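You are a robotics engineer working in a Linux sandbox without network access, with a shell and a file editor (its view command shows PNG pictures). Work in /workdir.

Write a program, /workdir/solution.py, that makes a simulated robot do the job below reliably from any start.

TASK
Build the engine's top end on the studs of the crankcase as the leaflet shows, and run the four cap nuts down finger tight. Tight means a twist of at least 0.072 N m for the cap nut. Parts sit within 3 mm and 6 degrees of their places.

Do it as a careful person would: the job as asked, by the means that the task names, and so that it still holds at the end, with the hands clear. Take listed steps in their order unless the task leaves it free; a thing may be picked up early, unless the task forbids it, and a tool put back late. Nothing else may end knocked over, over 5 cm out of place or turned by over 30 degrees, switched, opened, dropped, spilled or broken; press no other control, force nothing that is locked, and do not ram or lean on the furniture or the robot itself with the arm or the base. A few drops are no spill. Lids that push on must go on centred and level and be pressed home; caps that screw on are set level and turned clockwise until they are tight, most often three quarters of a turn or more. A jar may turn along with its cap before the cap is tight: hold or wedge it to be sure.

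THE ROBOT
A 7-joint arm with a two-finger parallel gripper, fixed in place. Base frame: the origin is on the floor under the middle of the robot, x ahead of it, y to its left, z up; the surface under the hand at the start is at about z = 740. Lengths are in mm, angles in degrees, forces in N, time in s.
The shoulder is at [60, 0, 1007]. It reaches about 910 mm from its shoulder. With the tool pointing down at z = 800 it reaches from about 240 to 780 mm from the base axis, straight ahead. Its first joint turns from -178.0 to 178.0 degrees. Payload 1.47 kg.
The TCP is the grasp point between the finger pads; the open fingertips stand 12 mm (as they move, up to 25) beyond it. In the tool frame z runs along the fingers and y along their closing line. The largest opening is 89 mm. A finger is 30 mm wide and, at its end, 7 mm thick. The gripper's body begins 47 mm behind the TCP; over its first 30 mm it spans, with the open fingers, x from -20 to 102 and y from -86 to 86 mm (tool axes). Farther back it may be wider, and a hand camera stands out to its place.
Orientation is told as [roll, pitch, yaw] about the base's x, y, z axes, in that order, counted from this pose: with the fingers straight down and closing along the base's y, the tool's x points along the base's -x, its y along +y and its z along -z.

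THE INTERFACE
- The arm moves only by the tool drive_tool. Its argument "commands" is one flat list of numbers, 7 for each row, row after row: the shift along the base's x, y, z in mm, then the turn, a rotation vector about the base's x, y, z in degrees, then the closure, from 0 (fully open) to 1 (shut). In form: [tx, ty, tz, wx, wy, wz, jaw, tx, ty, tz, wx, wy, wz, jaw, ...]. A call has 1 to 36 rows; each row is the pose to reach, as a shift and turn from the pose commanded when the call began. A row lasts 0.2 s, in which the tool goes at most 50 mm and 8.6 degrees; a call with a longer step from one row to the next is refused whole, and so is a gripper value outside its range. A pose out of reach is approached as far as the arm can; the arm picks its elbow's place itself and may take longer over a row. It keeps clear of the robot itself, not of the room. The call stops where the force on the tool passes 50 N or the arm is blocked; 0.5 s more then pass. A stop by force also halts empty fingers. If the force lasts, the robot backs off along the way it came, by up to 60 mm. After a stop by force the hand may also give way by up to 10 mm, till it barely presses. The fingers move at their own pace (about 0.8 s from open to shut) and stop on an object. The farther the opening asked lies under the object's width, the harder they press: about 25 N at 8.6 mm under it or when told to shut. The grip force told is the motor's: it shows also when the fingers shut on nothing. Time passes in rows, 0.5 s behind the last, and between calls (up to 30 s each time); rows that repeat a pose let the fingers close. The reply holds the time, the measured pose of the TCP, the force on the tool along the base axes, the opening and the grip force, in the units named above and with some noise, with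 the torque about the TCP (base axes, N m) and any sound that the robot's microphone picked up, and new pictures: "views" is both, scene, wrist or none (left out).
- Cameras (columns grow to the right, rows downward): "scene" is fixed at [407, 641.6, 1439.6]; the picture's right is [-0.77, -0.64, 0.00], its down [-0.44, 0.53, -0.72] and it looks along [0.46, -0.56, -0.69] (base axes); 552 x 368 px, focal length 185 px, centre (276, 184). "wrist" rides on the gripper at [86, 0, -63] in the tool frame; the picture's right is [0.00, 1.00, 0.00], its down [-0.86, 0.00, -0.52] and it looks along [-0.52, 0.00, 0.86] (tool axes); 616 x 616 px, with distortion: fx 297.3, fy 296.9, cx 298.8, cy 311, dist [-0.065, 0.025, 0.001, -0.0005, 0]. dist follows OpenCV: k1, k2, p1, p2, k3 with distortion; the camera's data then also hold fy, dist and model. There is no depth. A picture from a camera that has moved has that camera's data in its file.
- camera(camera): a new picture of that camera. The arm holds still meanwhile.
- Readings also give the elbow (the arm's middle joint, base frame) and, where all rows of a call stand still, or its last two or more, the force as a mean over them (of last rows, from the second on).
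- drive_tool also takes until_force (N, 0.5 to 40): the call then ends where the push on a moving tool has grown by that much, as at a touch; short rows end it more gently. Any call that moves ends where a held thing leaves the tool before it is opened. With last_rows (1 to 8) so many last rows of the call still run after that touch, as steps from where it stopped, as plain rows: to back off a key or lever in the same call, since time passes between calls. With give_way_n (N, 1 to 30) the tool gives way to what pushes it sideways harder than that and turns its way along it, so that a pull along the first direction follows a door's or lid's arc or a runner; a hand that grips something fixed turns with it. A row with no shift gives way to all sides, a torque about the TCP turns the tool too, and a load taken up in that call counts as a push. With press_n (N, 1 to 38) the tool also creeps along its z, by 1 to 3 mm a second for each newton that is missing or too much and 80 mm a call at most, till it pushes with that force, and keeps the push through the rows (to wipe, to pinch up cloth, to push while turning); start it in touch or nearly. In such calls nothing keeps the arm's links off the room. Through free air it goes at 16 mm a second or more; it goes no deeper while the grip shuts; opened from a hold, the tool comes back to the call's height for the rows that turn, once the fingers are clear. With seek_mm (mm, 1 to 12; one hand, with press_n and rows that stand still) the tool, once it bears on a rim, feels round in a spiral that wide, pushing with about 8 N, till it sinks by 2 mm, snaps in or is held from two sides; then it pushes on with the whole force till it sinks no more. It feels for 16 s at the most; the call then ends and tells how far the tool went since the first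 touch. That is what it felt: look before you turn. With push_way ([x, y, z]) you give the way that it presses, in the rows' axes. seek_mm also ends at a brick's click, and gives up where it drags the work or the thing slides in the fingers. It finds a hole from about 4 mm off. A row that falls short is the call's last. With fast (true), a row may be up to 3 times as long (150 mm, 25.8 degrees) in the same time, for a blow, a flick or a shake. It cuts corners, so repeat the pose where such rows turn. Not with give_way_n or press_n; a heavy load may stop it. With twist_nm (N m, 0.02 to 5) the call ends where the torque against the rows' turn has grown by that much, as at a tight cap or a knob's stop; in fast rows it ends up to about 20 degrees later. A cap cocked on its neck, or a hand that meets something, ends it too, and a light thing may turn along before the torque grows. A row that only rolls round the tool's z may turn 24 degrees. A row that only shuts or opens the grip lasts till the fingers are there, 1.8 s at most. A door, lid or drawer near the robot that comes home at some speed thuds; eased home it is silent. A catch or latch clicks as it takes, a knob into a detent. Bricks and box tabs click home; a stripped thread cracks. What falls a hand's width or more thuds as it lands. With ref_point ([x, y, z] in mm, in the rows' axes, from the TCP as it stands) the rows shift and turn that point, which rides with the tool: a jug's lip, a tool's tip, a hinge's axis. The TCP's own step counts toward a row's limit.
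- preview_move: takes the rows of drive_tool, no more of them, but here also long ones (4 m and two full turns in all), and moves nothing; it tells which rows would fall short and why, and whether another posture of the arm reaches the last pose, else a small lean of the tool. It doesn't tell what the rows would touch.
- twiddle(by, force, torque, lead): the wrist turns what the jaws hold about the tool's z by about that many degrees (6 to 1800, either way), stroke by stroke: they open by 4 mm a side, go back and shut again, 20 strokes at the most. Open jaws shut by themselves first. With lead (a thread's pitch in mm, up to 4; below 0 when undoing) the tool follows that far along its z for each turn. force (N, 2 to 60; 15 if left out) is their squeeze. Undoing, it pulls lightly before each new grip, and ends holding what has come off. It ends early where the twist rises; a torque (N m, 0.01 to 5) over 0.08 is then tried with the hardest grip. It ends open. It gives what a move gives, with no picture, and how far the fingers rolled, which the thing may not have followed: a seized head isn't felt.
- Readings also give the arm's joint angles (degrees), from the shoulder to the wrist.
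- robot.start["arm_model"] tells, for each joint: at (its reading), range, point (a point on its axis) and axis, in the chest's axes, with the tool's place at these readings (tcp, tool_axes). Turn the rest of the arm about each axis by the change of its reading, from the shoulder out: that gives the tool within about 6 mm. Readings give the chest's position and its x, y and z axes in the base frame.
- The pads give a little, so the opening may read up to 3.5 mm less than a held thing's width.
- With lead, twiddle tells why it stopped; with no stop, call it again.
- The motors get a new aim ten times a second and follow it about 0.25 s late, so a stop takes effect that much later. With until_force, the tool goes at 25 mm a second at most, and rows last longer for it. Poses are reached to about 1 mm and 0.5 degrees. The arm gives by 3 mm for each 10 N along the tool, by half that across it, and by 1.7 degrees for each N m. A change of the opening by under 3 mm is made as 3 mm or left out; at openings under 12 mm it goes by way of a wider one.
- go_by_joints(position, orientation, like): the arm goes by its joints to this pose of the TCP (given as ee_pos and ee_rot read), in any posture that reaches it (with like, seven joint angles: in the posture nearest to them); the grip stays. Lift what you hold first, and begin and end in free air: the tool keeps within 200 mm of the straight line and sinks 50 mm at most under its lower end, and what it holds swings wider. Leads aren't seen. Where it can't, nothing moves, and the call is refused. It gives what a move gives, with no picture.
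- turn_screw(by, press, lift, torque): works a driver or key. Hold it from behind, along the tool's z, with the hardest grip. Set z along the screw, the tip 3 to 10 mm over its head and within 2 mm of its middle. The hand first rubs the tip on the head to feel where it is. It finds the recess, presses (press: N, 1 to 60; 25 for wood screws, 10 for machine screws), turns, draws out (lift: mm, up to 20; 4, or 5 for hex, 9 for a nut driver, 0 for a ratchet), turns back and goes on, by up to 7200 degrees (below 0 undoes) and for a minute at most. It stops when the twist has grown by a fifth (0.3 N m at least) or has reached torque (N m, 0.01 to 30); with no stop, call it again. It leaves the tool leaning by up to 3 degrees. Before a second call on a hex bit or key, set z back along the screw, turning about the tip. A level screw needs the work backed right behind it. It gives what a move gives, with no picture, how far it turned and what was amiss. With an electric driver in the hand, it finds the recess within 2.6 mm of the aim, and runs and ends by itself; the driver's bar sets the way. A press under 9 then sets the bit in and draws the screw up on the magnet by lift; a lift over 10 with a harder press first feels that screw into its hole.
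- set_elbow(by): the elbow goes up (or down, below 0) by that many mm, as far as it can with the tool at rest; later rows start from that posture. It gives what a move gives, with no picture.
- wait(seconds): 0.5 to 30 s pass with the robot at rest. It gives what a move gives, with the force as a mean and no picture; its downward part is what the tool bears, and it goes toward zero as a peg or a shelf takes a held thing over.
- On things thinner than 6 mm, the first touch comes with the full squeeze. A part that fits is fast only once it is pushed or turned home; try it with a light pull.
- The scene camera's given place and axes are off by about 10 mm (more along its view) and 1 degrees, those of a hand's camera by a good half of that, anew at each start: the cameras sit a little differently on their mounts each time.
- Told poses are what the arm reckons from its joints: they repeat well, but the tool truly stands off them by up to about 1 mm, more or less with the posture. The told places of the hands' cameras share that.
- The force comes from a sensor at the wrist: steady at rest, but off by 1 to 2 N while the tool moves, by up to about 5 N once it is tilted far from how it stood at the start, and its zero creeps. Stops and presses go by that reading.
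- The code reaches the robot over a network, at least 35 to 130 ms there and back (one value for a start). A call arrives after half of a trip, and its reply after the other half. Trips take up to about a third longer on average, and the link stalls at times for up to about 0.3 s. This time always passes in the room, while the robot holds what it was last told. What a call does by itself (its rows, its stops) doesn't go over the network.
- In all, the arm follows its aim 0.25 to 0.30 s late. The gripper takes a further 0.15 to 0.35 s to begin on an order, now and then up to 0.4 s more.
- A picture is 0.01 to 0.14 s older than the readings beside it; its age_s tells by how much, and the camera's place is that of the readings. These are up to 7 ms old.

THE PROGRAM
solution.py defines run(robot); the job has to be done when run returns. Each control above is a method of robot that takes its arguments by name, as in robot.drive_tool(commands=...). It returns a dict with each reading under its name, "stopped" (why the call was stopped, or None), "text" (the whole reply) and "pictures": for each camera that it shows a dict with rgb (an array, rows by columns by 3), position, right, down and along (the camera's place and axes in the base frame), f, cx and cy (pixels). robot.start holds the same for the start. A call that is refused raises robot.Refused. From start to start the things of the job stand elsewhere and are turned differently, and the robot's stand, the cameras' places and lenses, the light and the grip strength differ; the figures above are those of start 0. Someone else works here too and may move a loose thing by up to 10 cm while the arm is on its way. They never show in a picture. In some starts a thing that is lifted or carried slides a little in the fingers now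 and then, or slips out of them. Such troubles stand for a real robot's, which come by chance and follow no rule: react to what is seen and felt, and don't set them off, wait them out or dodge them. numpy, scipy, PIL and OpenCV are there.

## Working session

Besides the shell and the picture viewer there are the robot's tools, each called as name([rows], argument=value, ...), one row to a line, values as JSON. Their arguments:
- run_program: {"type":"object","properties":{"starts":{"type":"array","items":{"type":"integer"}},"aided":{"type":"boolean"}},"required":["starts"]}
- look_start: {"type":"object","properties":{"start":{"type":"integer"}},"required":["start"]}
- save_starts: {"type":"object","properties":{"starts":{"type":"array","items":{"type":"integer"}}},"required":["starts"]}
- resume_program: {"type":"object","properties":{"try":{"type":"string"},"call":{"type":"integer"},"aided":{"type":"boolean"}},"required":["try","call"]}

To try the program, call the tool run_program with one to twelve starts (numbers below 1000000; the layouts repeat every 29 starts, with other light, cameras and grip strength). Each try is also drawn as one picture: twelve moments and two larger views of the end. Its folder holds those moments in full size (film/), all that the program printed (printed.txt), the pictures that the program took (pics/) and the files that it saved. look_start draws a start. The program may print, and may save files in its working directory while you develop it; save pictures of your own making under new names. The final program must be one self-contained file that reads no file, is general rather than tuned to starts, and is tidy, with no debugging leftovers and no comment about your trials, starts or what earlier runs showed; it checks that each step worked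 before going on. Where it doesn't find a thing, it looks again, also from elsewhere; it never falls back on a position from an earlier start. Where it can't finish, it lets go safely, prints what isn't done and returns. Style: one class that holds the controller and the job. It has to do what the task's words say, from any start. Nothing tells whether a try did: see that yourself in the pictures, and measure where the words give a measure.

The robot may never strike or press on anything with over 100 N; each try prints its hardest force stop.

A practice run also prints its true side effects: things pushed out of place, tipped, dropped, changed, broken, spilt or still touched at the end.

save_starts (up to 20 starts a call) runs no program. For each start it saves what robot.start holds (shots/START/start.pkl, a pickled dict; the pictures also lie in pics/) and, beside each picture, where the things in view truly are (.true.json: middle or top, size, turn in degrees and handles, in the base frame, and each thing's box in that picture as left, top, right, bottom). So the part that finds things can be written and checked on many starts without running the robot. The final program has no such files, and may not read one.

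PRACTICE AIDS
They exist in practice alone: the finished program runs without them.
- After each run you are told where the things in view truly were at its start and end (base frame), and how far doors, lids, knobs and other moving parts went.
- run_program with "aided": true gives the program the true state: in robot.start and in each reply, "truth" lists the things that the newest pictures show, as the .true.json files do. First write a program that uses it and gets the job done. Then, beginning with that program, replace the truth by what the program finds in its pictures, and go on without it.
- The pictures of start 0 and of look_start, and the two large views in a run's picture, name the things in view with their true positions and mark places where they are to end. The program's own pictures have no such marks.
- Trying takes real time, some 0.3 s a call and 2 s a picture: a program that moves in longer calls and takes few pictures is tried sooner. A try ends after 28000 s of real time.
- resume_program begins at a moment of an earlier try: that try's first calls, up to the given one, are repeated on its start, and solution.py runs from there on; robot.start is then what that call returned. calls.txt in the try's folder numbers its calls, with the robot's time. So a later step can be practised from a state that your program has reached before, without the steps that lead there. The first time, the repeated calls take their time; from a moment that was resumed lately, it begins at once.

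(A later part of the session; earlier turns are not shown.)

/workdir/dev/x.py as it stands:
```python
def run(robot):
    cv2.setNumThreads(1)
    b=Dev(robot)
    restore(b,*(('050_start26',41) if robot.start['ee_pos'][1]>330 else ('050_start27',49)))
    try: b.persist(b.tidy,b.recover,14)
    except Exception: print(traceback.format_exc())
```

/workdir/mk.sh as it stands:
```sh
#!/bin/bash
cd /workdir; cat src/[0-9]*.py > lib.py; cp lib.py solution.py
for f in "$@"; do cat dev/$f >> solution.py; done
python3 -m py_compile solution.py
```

resume_program(try="050_start27", call=46, aided=true)

```text
start 27: the program crashed; ended at 97 s after 1 calls; force stops 0; side effects: none; picture: runs/052_start27/film.png
truly, at the start (base frame, mm): new cylinder barrel middle [357.0, 39.0, 778.0], turned -88.0 degrees; new cylinder head middle [483.0, 76.0, 766.0], turned -91.0 degrees; finned cam cover middle [606.0, 98.0, 752.0], turned -19.0 degrees; base gasket middle [371.0, 540.0, 753.0], turned -85.0 degrees; fire ring gasket middle [484.0, 553.0, 753.0], turned -87.0 degrees; cover gasket middle [594.0, 560.0, 753.0], turned -85.0 degrees; hollow dowel middle [278.0, 136.0, 748.0], turned 100.0 degrees; hollow dowel middle [310.0, 119.0, 748.0], turned 11.0 degrees; hollow dowel middle [619.0, 182.0, 748.0], turned -17.0 degrees; new camshaft middle [416.0, 489.0, 763.0], turned -5.0 degrees; cap nut middle [535.0, 537.0, 746.0], turned -84.0 degrees; cap nut middle [551.0, 607.0, 751.0], turned -147.0 degrees; cap nut middle [257.0, 238.0, 748.0], turned 93.0 degrees; cap nut middle [425.0, 592.0, 750.0], turned -17.0 degrees; dowel block middle [330.0, 307.0, 749.0], turned -90.0 degrees
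truly, at the end (base frame, mm): new cylinder barrel middle [357.0, 39.0, 778.0], turned -88.0 degrees; new cylinder head middle [483.0, 76.0, 766.0], turned -91.0 degrees; finned cam cover middle [606.0, 98.0, 752.0], turned -19.0 degrees; base gasket middle [371.0, 540.0, 753.0], turned -85.0 degrees; fire ring gasket middle [484.0, 553.0, 753.0], turned -87.0 degrees; cover gasket middle [594.0, 560.0, 753.0], turned -85.0 degrees; hollow dowel middle [278.0, 136.0, 748.0], turned 100.0 degrees; hollow dowel middle [310.0, 119.0, 748.0], turned 11.0 degrees; hollow dowel middle [619.0, 182.0, 748.0], turned -17.0 degrees; new camshaft middle [416.0, 489.0, 763.0], turned -5.0 degrees; cap nut middle [535.0, 537.0, 746.0], turned -84.0 degrees; cap nut middle [551.0, 607.0, 751.0], turned -147.0 degrees; cap nut middle [257.0, 238.0, 748.0], turned 93.0 degrees; cap nut middle [425.0, 592.0, 750.0], turned -17.0 degrees; dowel block middle [330.0, 307.0, 749.0], turned -90.0 degrees; gasket rest middle [482.0, 550.0, 746.0], turned -85.0 degrees
Traceback (most recent call last):
  File "solution.py", line 2332, in run
    restore(b,*(('050_start26',41) if robot.start['ee_pos'][1]>330 else ('050_start27',49)))
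    ~~~~~~~^^^^^^^^^^^^^^^^^^^^^^^^^^^^^^^^^^^^^^^^^^^^^^^^^^^^^^^^^^^^^^^^^^^^^^^^^^^^^^^^^
  File "solution.py", line 2324, in restore
    pickle.dump((b.ground,b.bench_top),open('ground.pk','wb')); b.jaw=1-b.width/FULL_OPEN; b.scans=1; b.snap(); b.balance_colours([b.expose(cv2.imread(f)[:,:,::-1]) for f in sorted(__import__('glob').glob('/workdir/runs/%s/pics/*_wrist.png'%name))[4:12]])
                                                                                                      ~~~~~~^^
  File "solution.py", line 2240, in snap
    v=super().snap(); s.truth=s.reply.get('truth') or []; v.n=s.robot.n
  File "solution.py", line 521, in snap
    picture = self.pause(views="wrist")["pictures"]["wrist"]
              ~~~~~~~~~~^^^^^^^^^^^^^^^
  File "solution.py", line 464, in pause
    return self.drive(np.zeros((rows, 6)), **options)
           ~~~~~~~~~~^^^^^^^^^^^^^^^^^^^^^^^^^^^^^^^^
  File "solution.py", line 461, in drive
    return self.call("drive_tool", commands=[float(value) for row in rows for value in (*row, self.jaw)], **options)
           ~~~~~~~~~^^^^^^^^^^^^^^^^^^^^^^^^^^^^^^^^^^^^^^^^^^^^^^^^^^^^^^^^^^^^^^^^^^^^^^^^^^^^^^^^^^^^^^^^^^^^^^^^
  File "solution.py", line 458, in call
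    raise Mishap(f"a move was refused: {refusal}") from None
<run_path>.Mishap: a move was refused: -0.0011261261261261701 is not a number from 0 to 1
```

```bash
cd /workdir; cut -c1-150 runs/051*/log.txt runs/052*/log.txt
```

```text
  84 shut in cap nut [10, -78, 8] r465
 112   locate cap nut [10, -79, 8] r464 moved 0.7 true-est [ 0.4  1.  -0.8] tilt 100/98
 112   take cap nut lean 12 roll 0 open 27 cost 17.4 PARK 
 128   confirm 0.90 [ 0.2  0.2 -0.2] true-est [ 0.4  1.  -0.8] tilt 100/98
 137   held w14.8
 159   parked cap nut [-113, -141, 15] r394
```

```bash
cd /workdir && sed -i 's#b.jaw=1-b.width/FULL_OPEN#b.jaw=max(0,1-b.width/FULL_OPEN)#' dev/restore.py && ./mk.sh log.py restore.py x.py
```

```text
(no output)
```

resume_program(try="050_start27", call=46, aided=true)

```text
start 27: the program ran to its end; ended at 283 s after 65 calls; force stops 0; side effects: none; picture: runs/053_start27/film.png
truly, at the start (base frame, mm): new cylinder barrel middle [357.0, 39.0, 778.0], turned -88.0 degrees; new cylinder head middle [483.0, 76.0, 766.0], turned -91.0 degrees; finned cam cover middle [606.0, 98.0, 752.0], turned -19.0 degrees; base gasket middle [371.0, 540.0, 753.0], turned -85.0 degrees; fire ring gasket middle [484.0, 553.0, 753.0], turned -87.0 degrees; cover gasket middle [594.0, 560.0, 753.0], turned -85.0 degrees; hollow dowel middle [278.0, 136.0, 748.0], turned 100.0 degrees; hollow dowel middle [310.0, 119.0, 748.0], turned 11.0 degrees; hollow dowel middle [619.0, 182.0, 748.0], turned -17.0 degrees; new camshaft middle [416.0, 489.0, 763.0], turned -5.0 degrees; cap nut middle [535.0, 537.0, 746.0], turned -84.0 degrees; cap nut middle [551.0, 607.0, 751.0], turned -147.0 degrees; cap nut middle [257.0, 238.0, 748.0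], turned 93.0 degrees; cap nut middle [425.0, 592.0, 750.0], turned -17.0 degrees; dowel block middle [330.0, 307.0, 749.0], turned -90.0 degrees
truly, at the end (base frame, mm): new cylinder barrel middle [357.0, 39.0, 778.0], turned -88.0 degrees; new cylinder head middle [483.0, 76.0, 766.0], turned -91.0 degrees; finned cam cover middle [606.0, 98.0, 752.0], turned -19.0 degrees; base gasket middle [371.0, 540.0, 753.0], turned -85.0 degrees; fire ring gasket middle [479.0, 549.0, 753.0], turned -89.0 degrees; cover gasket middle [594.0, 561.0, 753.0], turned -85.0 degrees; hollow dowel middle [657.0, 336.0, 748.0], turned 37.0 degrees; hollow dowel middle [278.0, 136.0, 748.0], turned 100.0 degrees; hollow dowel middle [310.0, 119.0, 748.0], turned 11.0 degrees; new camshaft middle [416.0, 489.0, 763.0], turned -5.0 degrees; cap nut middle [535.0, 537.0, 746.0], turned -84.0 degrees; cap nut middle [329.0, 395.0, 760.0], turned -41.0 degrees; cap nut middle [257.0, 238.0, 748.0], turned 93.0 degrees; cap nut middle [425.0, 593.0, 750.0], turned -17.0 degrees; dowel block middle [330.0, 307.0, 749.0], turned -90.0 degrees; gasket rest middle [482.0, 550.0, 746.0], turned -85.0 degrees
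```

```bash
cd /workdir; cut -c1-150 runs/053*/log.txt; for r in 158 20 22; do echo == $r; grep -B6 "trying again" runs/050_start$r/log.txt | cut -c1-130; done
```

```text
  98 shut in cap nut [-314, 54, 8] r783
 129   locate cap nut [-313, 54, 9] r782 moved 1.1 true-est [ 1.5 -2.   3.5] tilt 31/98
 129   DRAG cap nut [-313, 54, 9] r782 [-25.1 -29.9   0. ] [0.  0.3]
      #15 drive z782.6 F[0.1, 0.2, 0.1] w0.0 stopped in row 6: the force on the tool changed by as much as was asked; the commanded pose now lies on t
 165   rubbed [-305.9   72.7  -57.4] -> [-276.1   47.   -74.5] [-0.2  0.3 -0.1]
 194   locate cap nut [-309, 52, 8] r778 moved 35.0 true-est [ 0.5 -0.5  0.5] tilt 112/98
 194 shut in cap nut [-309, 52, 8] r778
 228   locate cap nut [-309, 52, 8] r778 moved 0.3 true-est [ 0.5 -0.5  0.2] tilt 112/98
 228   take cap nut lean 35 roll 0 open 19 cost 20.3 PARK 
 255   confirm 0.80 [-0.2  0.   0. ] true-est [ 0.5 -0.5  0.2] tilt 112/98
 265   held w14.7
 283   parked cap nut [-81, -149, 15] r476
== 158
  86 cal 3833
  86 stock bk0.95 rk0.74 bl0.97 hd0.92 cr0.94 bt0.90 ft0.89 ct0.90 ct0.61 ct0.92 ct0.87 ct0.77 ct0.70 dl0.62 dl0.57 dl0.57 dl0.43
  86 engine [409.7 410.7 840. ] -44.99
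  86 shut in cap nut [-182, 111, 14] r675
 127   locate cap nut [-186, 111, 14] r676 moved 4.7 
 140   locate cover gasket [-236, 97, 13] r680 moved 0.5 
the cover gasket can't be got at; trying again
--
 601   fitted 0.89 [0. 0. 1.] tilt 0.0
 601   examined True 
 601 == dowel #311 real 623
 610   locate dowel [172, 35, 0] r589 moved 0.8 
 610   take dowel lean -0 roll 0 open 23 cost 0.7 seat 
 625   confirm 0.00 [ 0.1 -0.4  0. ] 
the dowel has been moved; trying again
--
1106   fitted 0.76 [-0.3  0.2  0.5] tilt 0.3
1106   examined True 
1106 == cap nut #595 real 946
1133   locate cap nut [16, -105, 12] r428 moved 0.9 
1133   take cap nut lean -0 roll 0 open 26 cost 1.2 seat 
      #609 drive z914.4 F[-0.5, 0.9, -0.4] w26.3 stopped in row 2: the force on the tool changed by as much as was asked; the comm
something is in the hand's way down; trying again
== 20
 458   inspect [0. 0. 0.] [0. 0. 0.] 
      #240 drive z955.0 F[-2.0, -2.3, -0.8] w9.9 stopped in row 7: the force on the tool changed by as much as was asked; the comm
 467   lowered to +3.7 [-2.  -2.3 -0.8]
 479   fitted 0.90 [0. 0. 1.] tilt 0.0
 479   examined True 
 479 == dowel #249 real 487
no dowel is in sight; trying again
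--
 710   held w26.7
 715   inspect [-0.   0.4  0.5] [ 0.1 -0.1 -0.1] 
      #382 drive z972.9 F[0.3, 0.6, -3.7] w26.7 stopped in row 6: the force on the tool changed by as much as was asked; the comma
 725   lowered to +6.2 [ 0.3  0.6 -3.7]
 742   fitted 0.90 [-0.3  1.   5.8] tilt 0.6
 742   examined False 
the head has stuck over its seat; trying again
== 22
 224   rubbed [ 82.7  60.8 -51.9] -> [119.6  64.6 -73. ] [-2.4  1.   4.8]
 243   locate cap nut [78, 48, 23] r588 moved 33.2 
 243 shut in cap nut [78, 48, 23] r588
 255   locate cap nut [78, 47, 23] r587 moved 0.2 
 255   take cap nut lean 8 roll 0 open 22 cost 19.0 PARK TUCKED
 277   confirm 0.88 [-7.  2.  0.] 
the cap nut has been moved; trying again
 322 stock bk0.95 rk0.73 bl1.00 hd0.96 cr0.94 bt0.88 ft0.91 ct0.95 ct0.42 ct0.92 ct0.90 ct0.79 ct0.81 dl0.69 dl0.67 dl0.67 dl0.61
 322 shut in cap nut [72, 42, 15] r582
 348   locate cap nut [78, 48, 24] r588 moved 12.2 
 348   take cap nut lean 8 roll 0 open 22 cost 19.2 PARK TUCKED
 372   confirm 0.85 [-8.2 -1.2 -1.2] 
the cap nut has been moved; trying again
--
1084   confirm 0.82 [ 0.2 -0.  -0.2] 
1093   held w74.1
1098   inspect [0. 0. 0.] [0. 0. 0.] 
1108   lowered to -0.5 [0.5 0.1 0.1]
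1118   fitted 0.84 [-0.2  1.4  4.5] tilt 6.2
1118   examined False 
the fire ring gasket has stuck over its seat; trying again
```

```bash
cd /workdir; ls; wc -l src/*; cat mk.sh; cat sm.sh
```

```text
__pycache__
base_dev.py
cal0.npy
cal0.py
dev
last.sh
lg.sh
lib.py
m2.py
m3.py
meas.py
mk.sh
mont.py
off.py
par.sh
pics
runs
shots
sm.sh
solution.py
src
start0
t1.py
v
vis_dev.py
   211 src/00_head.py
   143 src/05_parts.py
    30 src/10_init.py
   131 src/20_motion.py
   126 src/30_camera.py
    90 src/40_edges.py
    98 src/45_relief.py
   291 src/50_finding.py
   116 src/55_travel.py
   155 src/57_looking.py
   304 src/60_grasps.py
   174 src/65_dragging.py
   165 src/70_handling.py
   175 src/80_job.py
  2209 total
#!/bin/bash
cd /workdir; cat src/[0-9]*.py > lib.py; cp lib.py solution.py
for f in "$@"; do cat dev/$f >> solution.py; done
python3 -m py_compile solution.py
#!/bin/bash
for d in runs/$1*; do echo "$d: $(grep -v '^ *[0-9#]' $d/log.txt | cut -c1-70 | sed 's/; trying again//' | uniq -c | awk '{$1=$1};1' | tr '\n' '|')"; done
```

```bash
cd /workdir; cat src/00_head.py src/05_parts.py src/10_init.py src/20_motion.py
```

```text
"""Builds an engine's top end on the studs of its crankcase.

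Lengths are in mm and angles in degrees. A pose is a 4 x 4 matrix. A part's frame
has its origin on the cylinder's axis in its top face, x away from the chain
tunnel and z up; the engine's frame is the same, on the crankcase's deck.
"""
import contextlib
import functools
import heapq
import itertools
import re

import cv2
import numpy as np
from scipy import fft
from scipy.optimize import least_squares
from scipy.spatial.transform import Rotation

UP = np.array([0.0, 0.0, 1.0])
TOOL_DOWN = np.diag([-1.0, 1.0, -1.0])
ON_ITS_SIDE = np.array([[0.0, 0.0, 1.0], [0.0, 1.0, 0.0], [-1.0, 0.0, 0.0]])
FULL_OPEN = 88.8
CAMERA_PITCH = 31.2
SHADE_STEPS = np.float32(4000)
BENCH_SHADE = np.sqrt(np.float32([88, 100, 80]))


class Mishap(Exception):
    """A step didn't go as planned; it may be tried again."""


SETBACKS = (Mishap, ValueError, cv2.error)


class Record:
    """A bundle of named values that equals only itself."""

    def __init__(self, **values):
        self.__dict__.update(values)


def unit(v):
    v = np.asarray(v, float)
    return v / np.maximum(np.linalg.norm(v, axis=-1, keepdims=True), 1e-9)


def spin(vector):
    """Rotation matrix of a rotation vector."""
    return cv2.Rodrigues(np.radians(np.asarray(vector, float)))[0]


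def turn_of(matrix):
    """Rotation vector of a rotation matrix."""
    return Rotation.from_matrix(matrix[:3, :3]).as_rotvec(degrees=True)


def pose(position=(0, 0, 0), rotation=None):
    result = np.eye(4)
    result[:3, 3] = position
    if rotation is not None:
        result[:3, :3] = rotation
    return result


def flat(x, y, z, yaw=0.0):
    return pose((x, y, z), spin((0, 0, yaw)))


def inverse(frame):
    return pose(-frame[:3, :3].T @ frame[:3, 3], frame[:3, :3].T)


def carry(frame, points):
    return np.asarray(points, float) @ frame[:3, :3].T + frame[:3, 3]


def shifted(frame, shift):
    return pose(frame[:3, 3] + shift, frame[:3, :3])


def gap(a, b):
    """Distance and angle between two poses."""
    return np.linalg.norm(b[:3, 3] - a[:3, 3]), np.linalg.norm(turn_of(b @ inverse(a)))


def blend(a, b, part):
    return pose(a[:3, 3] + part * (b[:3, 3] - a[:3, 3]), spin(part * turn_of(b @ inverse(a))) @ a[:3, :3])


def heading(vector):
    return np.degrees(np.arctan2(vector[1], vector[0]))


def bearing(angle):
    return np.array([np.cos(np.radians(angle)), np.sin(np.radians(angle)), 0.0])


def wrap(angle):
    return (angle + 180.0) % 360.0 - 180.0


def angle_between(a, b):
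    return np.degrees(np.arccos(np.clip(unit(a) @ unit(b), -1, 1)))


def attitude(side, lean=0.0, roll=0.0):
    """Tool axes with the camera toward the heading `side` and the hand leaning that way."""
    return spin((0, 0, side + 180)) @ spin((0, -lean, 0)) @ spin((roll, 0, 0)) @ TOOL_DOWN


def tip_reach(width):
    """How far the fingertips stand beyond the TCP; they move on an arc."""
    swing = 35.5 - (FULL_OPEN - width) / 2
    return np.sqrt(55.0 ** 2 - swing ** 2) - 30.0


def first(entry):
    return entry[0]


def climb(rate, values, moves, steps):
    """Raises rate(values) by trying each move at each step size; returns the rate and the values."""
    best = rate(values)
    for step in steps:
        for move in itertools.chain(*zip(moves, -moves)):
            while (score := rate(values + step * move)) > best:
                values, best = values + step * move, score
    return best, values


def disc(radius):
    x, y = np.mgrid[-int(radius):int(radius) + 1, -int(radius):int(radius) + 1]
    return (np.hypot(x, y) <= radius + 0.25).astype(np.uint8)


def peaks(score, radius, least):
    """Indices of the local maxima above a level, the highest first."""
    score = score.astype(np.float32)
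    tops = np.argwhere((score > least) & (score >= cv2.dilate(score, disc(radius))))
    return [tuple(top) for top in tops[np.argsort(-score[tuple(tops.T)])]]


def light_of(shades):
    """Logarithm of the brightness. Shades are the square roots of red, green and blue."""
    return 2 * np.log(shades.mean(-1))


def tint_of(shades):
    """Logarithms of red over green and of green over blue."""
    return -2 * np.diff(np.log(shades), axis=-1)


def brass_of(shades):
    red, yellow = np.moveaxis(tint_of(shades), -1, 0)
    return np.clip((yellow - np.maximum(np.abs(red), 0.2) - 0.15) / 0.2, 0, 1)


def steel_of(shades):
    red, yellow = np.moveaxis(tint_of(shades), -1, 0)
    grey = 0.18 - np.maximum(np.abs(red - 0.05) - 0.02, np.abs(yellow - 0.04))
    return np.clip(np.minimum(red - 0.5 * yellow + 0.14, grey) / 0.08, 0, 1)


def circling(radius):
    """Rows that go round three times in a circle that grows and shrinks again, and rock about the vertical."""
    phase = np.linspace(0, 6 * np.pi, 34)
    rows = np.zeros((len(phase), 6))
    rows[:, [0, 1, 5]] = np.sin(np.outer(phase, (1, 1, 1.4)) + (0, np.pi / 2, 0))
    return radius * np.abs(np.sin(phase / 6))[:, None] ** 0.5 * rows


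def lying(frame):
    return abs(frame[2, 2]) < 0.7


def corners(low, high):
    return np.array(list(itertools.product(*zip(low, high))), float)


def hand_pieces(width):
    """The hand as hexahedra in the tool frame: four corners at each of two levels."""
    def prism(x0, y0, z0, x1, y1, z1):
        return np.array([[x, y, z] for xs, ys, z in ((x0, y0, z0), (x1, y1, z1))
                         for x in xs for y in ys], float)

    tip, half = tip_reach(width), width / 2
    finger = [prism((-15, 15), (half, half + 7), tip, (-15, 15), (half, half + 7), tip - 15),
              prism((-16, 16), (half, half + 10), tip - 15, (-16, 16), (half, half + 11), tip - 38),
              prism((-16, 16), (half + 2, half + 20), tip - 38, (-16, 16), (half + 2, half + 30), tip - 55),
              prism((-8, 8), (half + 5, half + 36), tip - 55, (-8, 8), (25, half + 42), tip - 80)]
    body = [prism((-20, 29), (-49, 49), -47, (-38, 38), (-45, 45), -150),
            prism((-58, -20), (-17, 17), -77, (-58, -20), (-17, 17), -116),
            prism((80, 100), (-20, 20), -52, (72, 110), (-20, 20), -75),
            prism((60, 110), (-20, 20), -75, (30, 90), (-20, 20), -115)]
    return finger + [piece * (1, -1, 1) for piece in finger] + body


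@functools.cache
def hand_points(width, fineness=1):
    """Points on the fingers and on the rest of the hand, close enough that no stud fits between them."""
    def skin(piece, spacing):
        piece = piece.reshape(2, 2, 2, 3)
        counts = [int(np.linalg.norm(np.diff(piece, axis=axis), axis=-1).max() / spacing) + 2 for axis in range(3)]
        a, b, c = (np.linspace((1, 0), (0, 1), count) for count in counts)
        outer = np.pad(np.zeros(np.subtract(counts, 2), bool), 1, constant_values=True)
        return np.einsum("ai,bj,ck,ijkn->abcn", a, b, c, piece)[outer]

    pieces = hand_pieces(width)
    return [np.asfortranarray(np.vstack([skin(piece, spacing / fineness) for piece in group]), np.float32)
            for group, spacing in ((pieces[:8], 4.5), (pieces[8:], 7))]


def stroke(vertices, z=0.0):
    """Points and tangents along a line of (x, y) vertices."""
    vertices = np.c_[vertices, np.full(len(vertices), z)]
    pieces = []
    for start, end in zip(vertices, vertices[1:]):
        count = int(np.linalg.norm(end - start) / 2.5) + 1
        parts = (np.arange(count)[:, None] + 0.5) / count
        pieces.append(np.c_[start + parts * (end - start), np.tile(unit(end - start), (count, 1))])
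    return np.vstack(pieces)


def ring(x, y, radius, z=0.0):
    angles = np.linspace(0, 2 * np.pi, int(2 * radius) + 12, endpoint=False)
    cos, sin, zero = np.cos(angles), np.sin(angles), np.zeros_like(angles)
    return np.c_[x + radius * cos, y + radius * sin, z + zero, -sin, cos, zero]


def both_sides(vertices, z=0.0):
    return [stroke(np.multiply(vertices, (1, side)), z) for side in (1, -1)]


def window(left, right, half):
    return both_sides([(left, 0), (left, half - 2), (left + 2, half), (right - 2, half), (right, half - 2), (right, 0)])


def box(left, right, half, top=0.0, y=0.0, depth=0.0):
    return corners((left, y - half, top - depth), (right, y + half, top))


def flat_part(name, height, lines, solids, tint=None):
    """A part known by the lines of its top face. A solid is a convex outline followed by its openings."""
    return Record(name=name, height=height, lines=np.vstack(lines), solids=solids, tint=tint, profile=None, least=0.5)


def turned_part(name, least, profile, rims):
    """A part known by its (z, radius) profile and the rims that show; its origin is on its axis."""
    profile = np.array(profile, float)
    cloud = np.vstack([ring(0, 0, radius, z) for z, radius in profile])[:, :3]
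    return Record(name=name, height=profile[-1, 0], lines=np.vstack([ring(0, 0, radius, z) for z, radius in rims]),
                  solids=[[cloud]], tint=None, profile=profile, least=least)


def gasket(name, height, openings, lines, tint):
    outlines = [np.vstack(outline)[:, :3] for outline in [RIM] + openings]
    return flat_part(name, height, RIM + WIDE_HOLES + sum(openings, lines), [outlines], tint)


DECK, PISTON_TOP, STUD_TIP = 100.0, 39.0, 153.5
STUDS = np.array([(28.0, 27.0), (-28.0, -27.0), (28.0, -27.0), (-28.0, 27.0)])
RIM = both_sides([(-63.1, 0), (-62.1, 23.8), (-58.2, 27.2), (-50.5, 28.1), (-43.4, 31), (-34.4, 36.3), (-15, 37.1),
                  (15, 37.1), (34.5, 35.9), (37.3, 32.4), (38.3, 0)])
RIM_BAND = np.vstack(RIM)[:, :3] * (0.94, 0.91, 1) - (0.7, 0, 0)
TUNNEL = window(-55.7, -42.2, 20.6)
WIDE_HOLES = [ring(x, y, 5.1) for x, y in STUDS]
HOLES = [ring(x, y, 3.5) for x, y in STUDS]
BOSSES = [ring(x, y, 8.0) for x, y in STUDS]
RAILS = (-135, -89, -23, 23, 89, 135)

BASE_GASKET = gasket("base gasket", 1.0, [TUNNEL, [ring(0, 0, 28.2)]], [], (-0.35, 0.3))
FIRE_GASKET = gasket("fire ring gasket", 1.5, [TUNNEL, [ring(0, 0, 25.2)]], [ring(0, 0, 28.5)], (0.07, 0.05))
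COVER_GASKET = gasket("cover gasket", 1.0, [window(-55.7, 28, 18.6)], [], (0.72, 0.75))
BARREL = flat_part("barrel", 76.0, RIM + TUNNEL + WIDE_HOLES[:2] + HOLES[2:] + [ring(0, 0, 25.0)],
                   [[box(-63, 47.5, 46, depth=76)]])
HEAD = flat_part("head", 52.0,
                 RIM + HOLES + both_sides([(-56, 0), (-56, 16.7), (-54, 18.7), (-38, 18.7), (-38, 13)])
                 + both_sides([(-28, 13), (-28, 18.7), (16, 18.7), (16, 13)]) + both_sides([(27.7, 0), (27.7, 16)]),
                 [[box(-63, 47.5, 46, depth=52), box(-27, 15, 18.7)], [box(-27, 15, 18.7, -19.5)]])
COVER = flat_part("cover", 25.0,
                  [boss[np.abs(boss[:, 1]) > 22] for boss in BOSSES] + HOLES
                  + both_sides([(-58.4, 0), (-58.4, 21.5), (-35, 21.5)]) + both_sides([(-21, 21.5), (21, 21.5)])
                  + both_sides([(31.5, 0), (31.5, 19)]),
                  [[box(-63, 38, 37, -21, depth=4)], [box(-59, 32, 22)]] + [[boss[:, :3]] for boss in BOSSES])
BLOCK = flat_part("block", 12.0,
                  both_sides([(-145, 0), (-145, 42), (145, 42), (145, 0)])
                  + [ring(x, 20, 5.1) for x in (-128, -88, -48, -8)],
                  [[box(-145, 145, 42)]] + [[box(x - 5, x + 5, 3.5, 7, y)] for x in (62, 116) for y in (-11, 11)])
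RACK = flat_part("rack", 12.0,
                 [stroke([(side * 52, y - 4), (side * 66, y - 4), (side * 66, y + 4), (side * 52, y + 4)])
                  for y in RAILS for side in (-1, 1)]
                 + [stroke([(x, -130), (x, 130)], -6) for x in (-64, -54, 54, 64)],
                 [[box(-66, 66, 4, 0, y)] for y in RAILS] + [[box(x - 5, x + 5, 139, -5)] for x in (-59, 59)])
CASE_BODY = (-66, 52, 55, 81)
CASE_BLOCKS = ((-100, 88, 72, 8), (-13, 2, 69, 43), (-60, 50, 62, 50), CASE_BODY, (-66, 44, 43, 91), (-64, 39, 38, DECK))
CASE_POSTS = ([(x, y, 7.5, 14) for x in (-88, 76) for y in (-60, 60)] + [(x, y, 3, DECK + STUD_TIP) for x, y in STUDS]
              + [(0, 0, 25, DECK + PISTON_TOP)])
CRANKCASE = flat_part("crankcase", DECK, RIM + TUNNEL + [ring(0, 0, 25.0, PISTON_TOP)],
                      [[box(left, right, half, top - DECK)] for left, right, half, top in CASE_BLOCKS]
                      + [[ring(x, y, radius, top - DECK)[:, :3]] for x, y, radius, top in CASE_POSTS])
DRUM_SIZES, DRUM_AXIS = ((52, 74, 34), (-88, -66, 38), (-93, -88, 9)), -50.0
DRUMS = flat_part("the crankcase's round ends", 0.0, RIM,
                  [[box(left, right, radius * bearing(angle)[0], DRUM_AXIS + radius * bearing(angle + 15)[1])]
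                   for left, right, radius in DRUM_SIZES for angle in range(0, 90, 15)])
FIXTURES = (CRANKCASE, DRUMS, BLOCK, RACK)
DOWEL = turned_part("dowel", 0.35, [(0, 5), (16, 5)], [(0, 5), (16, 5), (16, 3.4), (0, 3.4)])
NUT = turned_part("cap nut", 0.6, [(0, 7.7), (1.5, 7.7), (1.5, 6.5), (9.5, 6.5), (9.5, 6), (10.5, 6), (12.8, 5.55),
                              (14.7, 4.25), (16, 2.3), (16.5, 0.3)], [(0, 7.7), (1.5, 7.7), (9.5, 6.5)])
CAMSHAFT = turned_part("camshaft", 0.35, [(-39, 15.5), (-34, 15.5), (-34, 7), (-23, 7), (-23, 13), (-15, 13), (-15, 7),
                                    (-5, 7), (-5, 10), (5, 10), (5, 7), (13, 7), (13, 10), (23, 10), (23, 7), (31, 7),
                                    (31, 13), (39, 13)],
                       [(-39, 15.5), (-34, 15.5), (-23, 13), (-15, 13), (-5, 10), (5, 10), (13, 10), (23, 10),
                        (31, 13), (39, 13)])
SPROCKET = np.vstack([ring(0, 0, radius, -36.5)[:, :3] for radius in (10, 13)])
END_FOR_END = pose((0, 0, 16), TOOL_DOWN)
GASKETS, CASTINGS = (BASE_GASKET, FIRE_GASKET, COVER_GASKET), (BARREL, HEAD, COVER)
STACK = ([(DOWEL, pose((*stud, -8))) for stud in STUDS[:2]]
         + [(BASE_GASKET, pose((0, 0, 1))), (BARREL, pose((0, 0, 65)))]
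         + [(DOWEL, pose((*stud, 57))) for stud in STUDS[:2]]
         + [(FIRE_GASKET, pose((0, 0, 66.5))), (HEAD, pose((0, 0, 118.5))),
            (CAMSHAFT, pose((-14.3, 0, 118), ON_ITS_SIDE)), (COVER_GASKET, pose((0, 0, 119.5))),
            (COVER, pose((0, 0, 144.5)))]
         + [(NUT, pose((*stud, 144.5))) for stud in STUDS])
STRIPS = {BASE_GASKET: (10, 9), FIRE_GASKET: (13, 12), COVER_GASKET: (10, 18.5)}
TOUCH_SPOTS = {COVER: [(-45, 0, 0), (-12, 0, 0), (20, 0, 0)], BARREL: [(0, -31, 0), (0, 31, 0), (32, 0, 0), (-34, 0, 0)],
               HEAD: [(0, -28, 0), (0, 28, 0), (33, 0, 0)]}
DRAG_PRESS = {BARREL: 20, HEAD: 20, COVER: 9}
METALS = {NUT: brass_of, DOWEL: steel_of}
NUT_LYING, NUT_LEANING = 98.0, 33.0
RESTS = {NUT: {0: 0, 10: 0.3, 20: 1, 30: 2.5, NUT_LYING: 7, 80: 8, 120: 8},
         DOWEL: {0: 0, 10: 1, 18: 3, 90: 7}, CAMSHAFT: {90: 0}}
LEAFLET_LEAN, LEAFLET_HEIGHT = 26.0, 270.0
MARGINS, CRAMPED = (1, 3, 6, 10, 16, 24), (3.0, 1.2, 0.4, 0.0)
BOWL = np.vstack([ring(0, 0, np.sin(angle), -np.cos(angle))[:, :3] for angle in np.radians([10, 30, 50, 70, 90])])
FOREARM = np.array([(0, 28), (0, 62), (45, 20), (45, 60), (90, 15), (90, 55), (135, 30), (180, 8), (225, 0), (270, 0)]
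                   + [(along, -8) for along in (0, 30, 60, 90, 135, 180)])
JOINT_RESERVE = np.array([(57, 57), (10, 10), (10, 10), (18, 15), (15, 15), (10, 10), (18, 18)])
TALLEST, CRUISE, CEILING, FARTHEST = 85.0, 310.0, 440.0, 930.0
HOVER, SLANT_IN, DOWEL_FALL = 22.0, 35.0, 26.0
DETOUR, AWKWARD = 7.0, 25.0
NUT_TWIST = 0.12
PRESSING_WIDTH = 65.0
AREA, SEARCHED = np.array([560, 460]), np.array([400, 320])


@functools.cache
def bulk(part):
    """Points all over a part's outside, or over the box that holds it."""
    cloud = np.vstack([solid[0] for solid in part.solids])
    if part.profile is not None:
        return cloud
    low, high = cloud.min(0), cloud.max(0)
    xs, ys = (np.linspace(a, b, int((b - a) / 12) + 2) for a, b in zip(low[:2], high))
    return np.array(list(itertools.product(xs, ys, (-part.height, 0))))


class TopEndBuilder:
    """The controller and the job."""

    def __init__(self, robot):
        self.robot = robot
        start = robot.start
        self.read(start)
        self.jaw = 0.0
        self.aim = self.tool
        model = start["arm_model"]
        chest = np.array(start["chest position"])
        self.arm = Record(at=np.array(model["at"]), limits=np.array(model["range"]),
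                          points=np.array(model["point"]) + chest, axes=unit(model["axis"]),
                          tool=self.tool.copy())
        self.shoulder = self.arm.points[0]
        self.mount = self.told_axes = None
        self.balance = np.ones(3, np.float32)
        self.bench = 740.0
        self.area = self.to_cells = self.engine = self.drums = self.ground = self.bench_top = None
        self.overviews = []
        self.things = []
        self.built = []
        self.held = self.strayed = None
        self.failed = []
        self.unreached = []
        self.doubtful = []
        self.questioned = []
        self.scans = 0

    # ------------------------------------------------------------------ kinematics

    def forward(self, joints):
        """The tool's pose, and each joint's point and axis."""
        rotation, shift, points, axes = np.eye(3), np.zeros(3), [], []
        for point, axis, angle in zip(self.arm.points, self.arm.axes, joints - self.arm.at):
            points.append(rotation @ point + shift)
            axes.append(rotation @ axis)
            rotation = rotation @ spin(axis * angle)
            shift = points[-1] - rotation @ point
        return pose(shift, rotation) @ self.arm.tool, np.array(points), np.array(axes)

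    def solve(self, goal, seed=None):
        """Elbow-up joint angles for a tool pose, or None."""
        wrist = carry(goal, (0, 0, -247)) - self.shoulder
        if np.linalg.norm(wrist) > 722:
            return None
        if seed is None:
            azimuth = heading(wrist)
            seed = [azimuth, 10, 0, 100, 0, 80, wrap(azimuth - heading(goal[:3, 1]) - 90)]
        joints = np.array(seed, float)
        ease = np.array([1, 1, 0.05, 1, 1, 1, 1])
        for _ in range(25):
            tool, points, axes = self.forward(joints)
            error = np.r_[(goal[:3, 3] - tool[:3, 3]) / 300, np.radians(turn_of(goal @ inverse(tool)))]
            if np.abs(error).max() < 1e-3:
                break
            jacobian = np.vstack([np.cross(axes, tool[:3, 3] - points).T / 300, axes.T]) * ease
            step = ease * (jacobian.T @ np.linalg.solve(jacobian @ jacobian.T + 2e-4 * np.eye(6), error))
            joints += np.degrees(step * min(1.0, 0.5 / np.abs(step).max()))
        else:
            return None
        return joints

    def joints_for(self, goal):
        if (joints := self.solve(goal)) is None:
            raise Mishap("a place is out of the arm's reach")
        return joints

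    def posture(self, goal, seed=None, spare=1.0):
        """Joint angles for a pose that keep so much of the usual reserve from their limits, or None."""
        joints = self.solve(goal, seed)
        if joints is None or not spare:
            return joints
        low, high = (self.arm.limits + spare * JOINT_RESERVE * (1, -1)).T
        return joints if np.all((low < joints) & (joints < high)) and joints[5] > 12 * spare else None

    @staticmethod
    def strain(joints):
        """How near the wrist is to turning over, as a cost."""
        return max(12 + 0.6 * max(abs(joints[4]) - 30, 0) - joints[5], 0) / 10

    def barred(self, tool):
        """Whether the arm has lately failed to get to a pose much like this one."""
        return any(np.linalg.norm(tool[:2, 3] - other[:2, 3]) < 60 and gap(tool, other)[1] < 20 for other in self.unreached)

    # ------------------------------------------------------------------ moving

    def read(self, reply):
        rotation = Rotation.from_euler("xyz", reply["ee_rot"], degrees=True).as_matrix()
        self.tool = pose(reply["ee_pos"], rotation @ TOOL_DOWN)
        self.joints = np.array(reply["joint angles"], float)
        self.force = np.array(reply.get("mean force", reply["wrist_force"]), float)
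        self.width = reply["gripper_width"]
        self.reply = reply
        return reply

    def call(self, control, **arguments):
        try:
            return self.read(getattr(self.robot, control)(**arguments))
        except self.robot.Refused as refusal:
            self.aim = self.tool
            raise Mishap(f"a move was refused: {refusal}") from None

    def drive(self, rows, **options):
        return self.call("drive_tool", commands=[float(value) for row in rows for value in (*row, self.jaw)], **options)

    def pause(self, rows=1, **options):
        return self.drive(np.zeros((rows, 6)), **options)

    def swing(self, goal, joints):
        """Goes to a pose by the joints; False if the robot finds no way there."""
        angles = Rotation.from_matrix(goal[:3, :3] @ TOOL_DOWN).as_euler("xyz", degrees=True)
        try:
            self.call("go_by_joints", position=goal[:3, 3].tolist(), orientation=angles.tolist(), like=joints.tolist())
        except Mishap:
            return False
        self.aim = self.tool if self.reply["stopped"] else goal
        self.check_hold()
        return True

    def follow(self, path, **options):
        """Drives through poses, one to a row; False if it stopped or fell short."""
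        for start in range(0, len(path), 22):
            poses = path[start:start + 22]
            rows = [np.r_[goal[:3, 3] - self.aim[:3, 3], turn_of(goal @ inverse(self.aim))] for goal in poses]
            stopped = self.drive(rows, **options)["stopped"]
            arrived = not stopped and np.all(np.less(gap(self.tool, poses[-1]), (6, 3)))
            self.aim = poses[-1] if arrived else self.tool
            self.check_hold()
            if not arrived:
                return False
        return True

    def glide(self, goal, pace=30.0, **options):
        """A straight move of `pace` mm a row at the most."""
        length, angle = gap(self.aim, goal)
        count = int(max(length / pace, angle / min(7.5, pace / 3))) + 1
        return self.follow([blend(self.aim, goal, part / count) for part in range(1, count + 1)], **options)

    def settle(self, goal, pace=30.0):
        """A straight move through free air, corrected for what the arm gives under its load."""
        for _ in range(4):
            if not self.glide(goal, pace):
                return False
            length, angle = gap(self.tool, goal)
            if length < 0.6 and angle < 0.35:
                break
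            self.aim = blend(self.aim, self.tool, 1.0 if length > 1.3 else 0.5)
        return length < 2

    def set_width(self, width):
        self.jaw = float(np.clip(1 - width / FULL_OPEN, 0, 1))
        self.pause()
        self.pause(2)

    def check_hold(self):
        if self.held and (self.width < self.held.least or "left" in (self.reply["stopped"] or "")):
            self.strayed, self.held = self.held.thing.part, None
            raise Mishap(f"the {self.strayed.name} has left the fingers")
```

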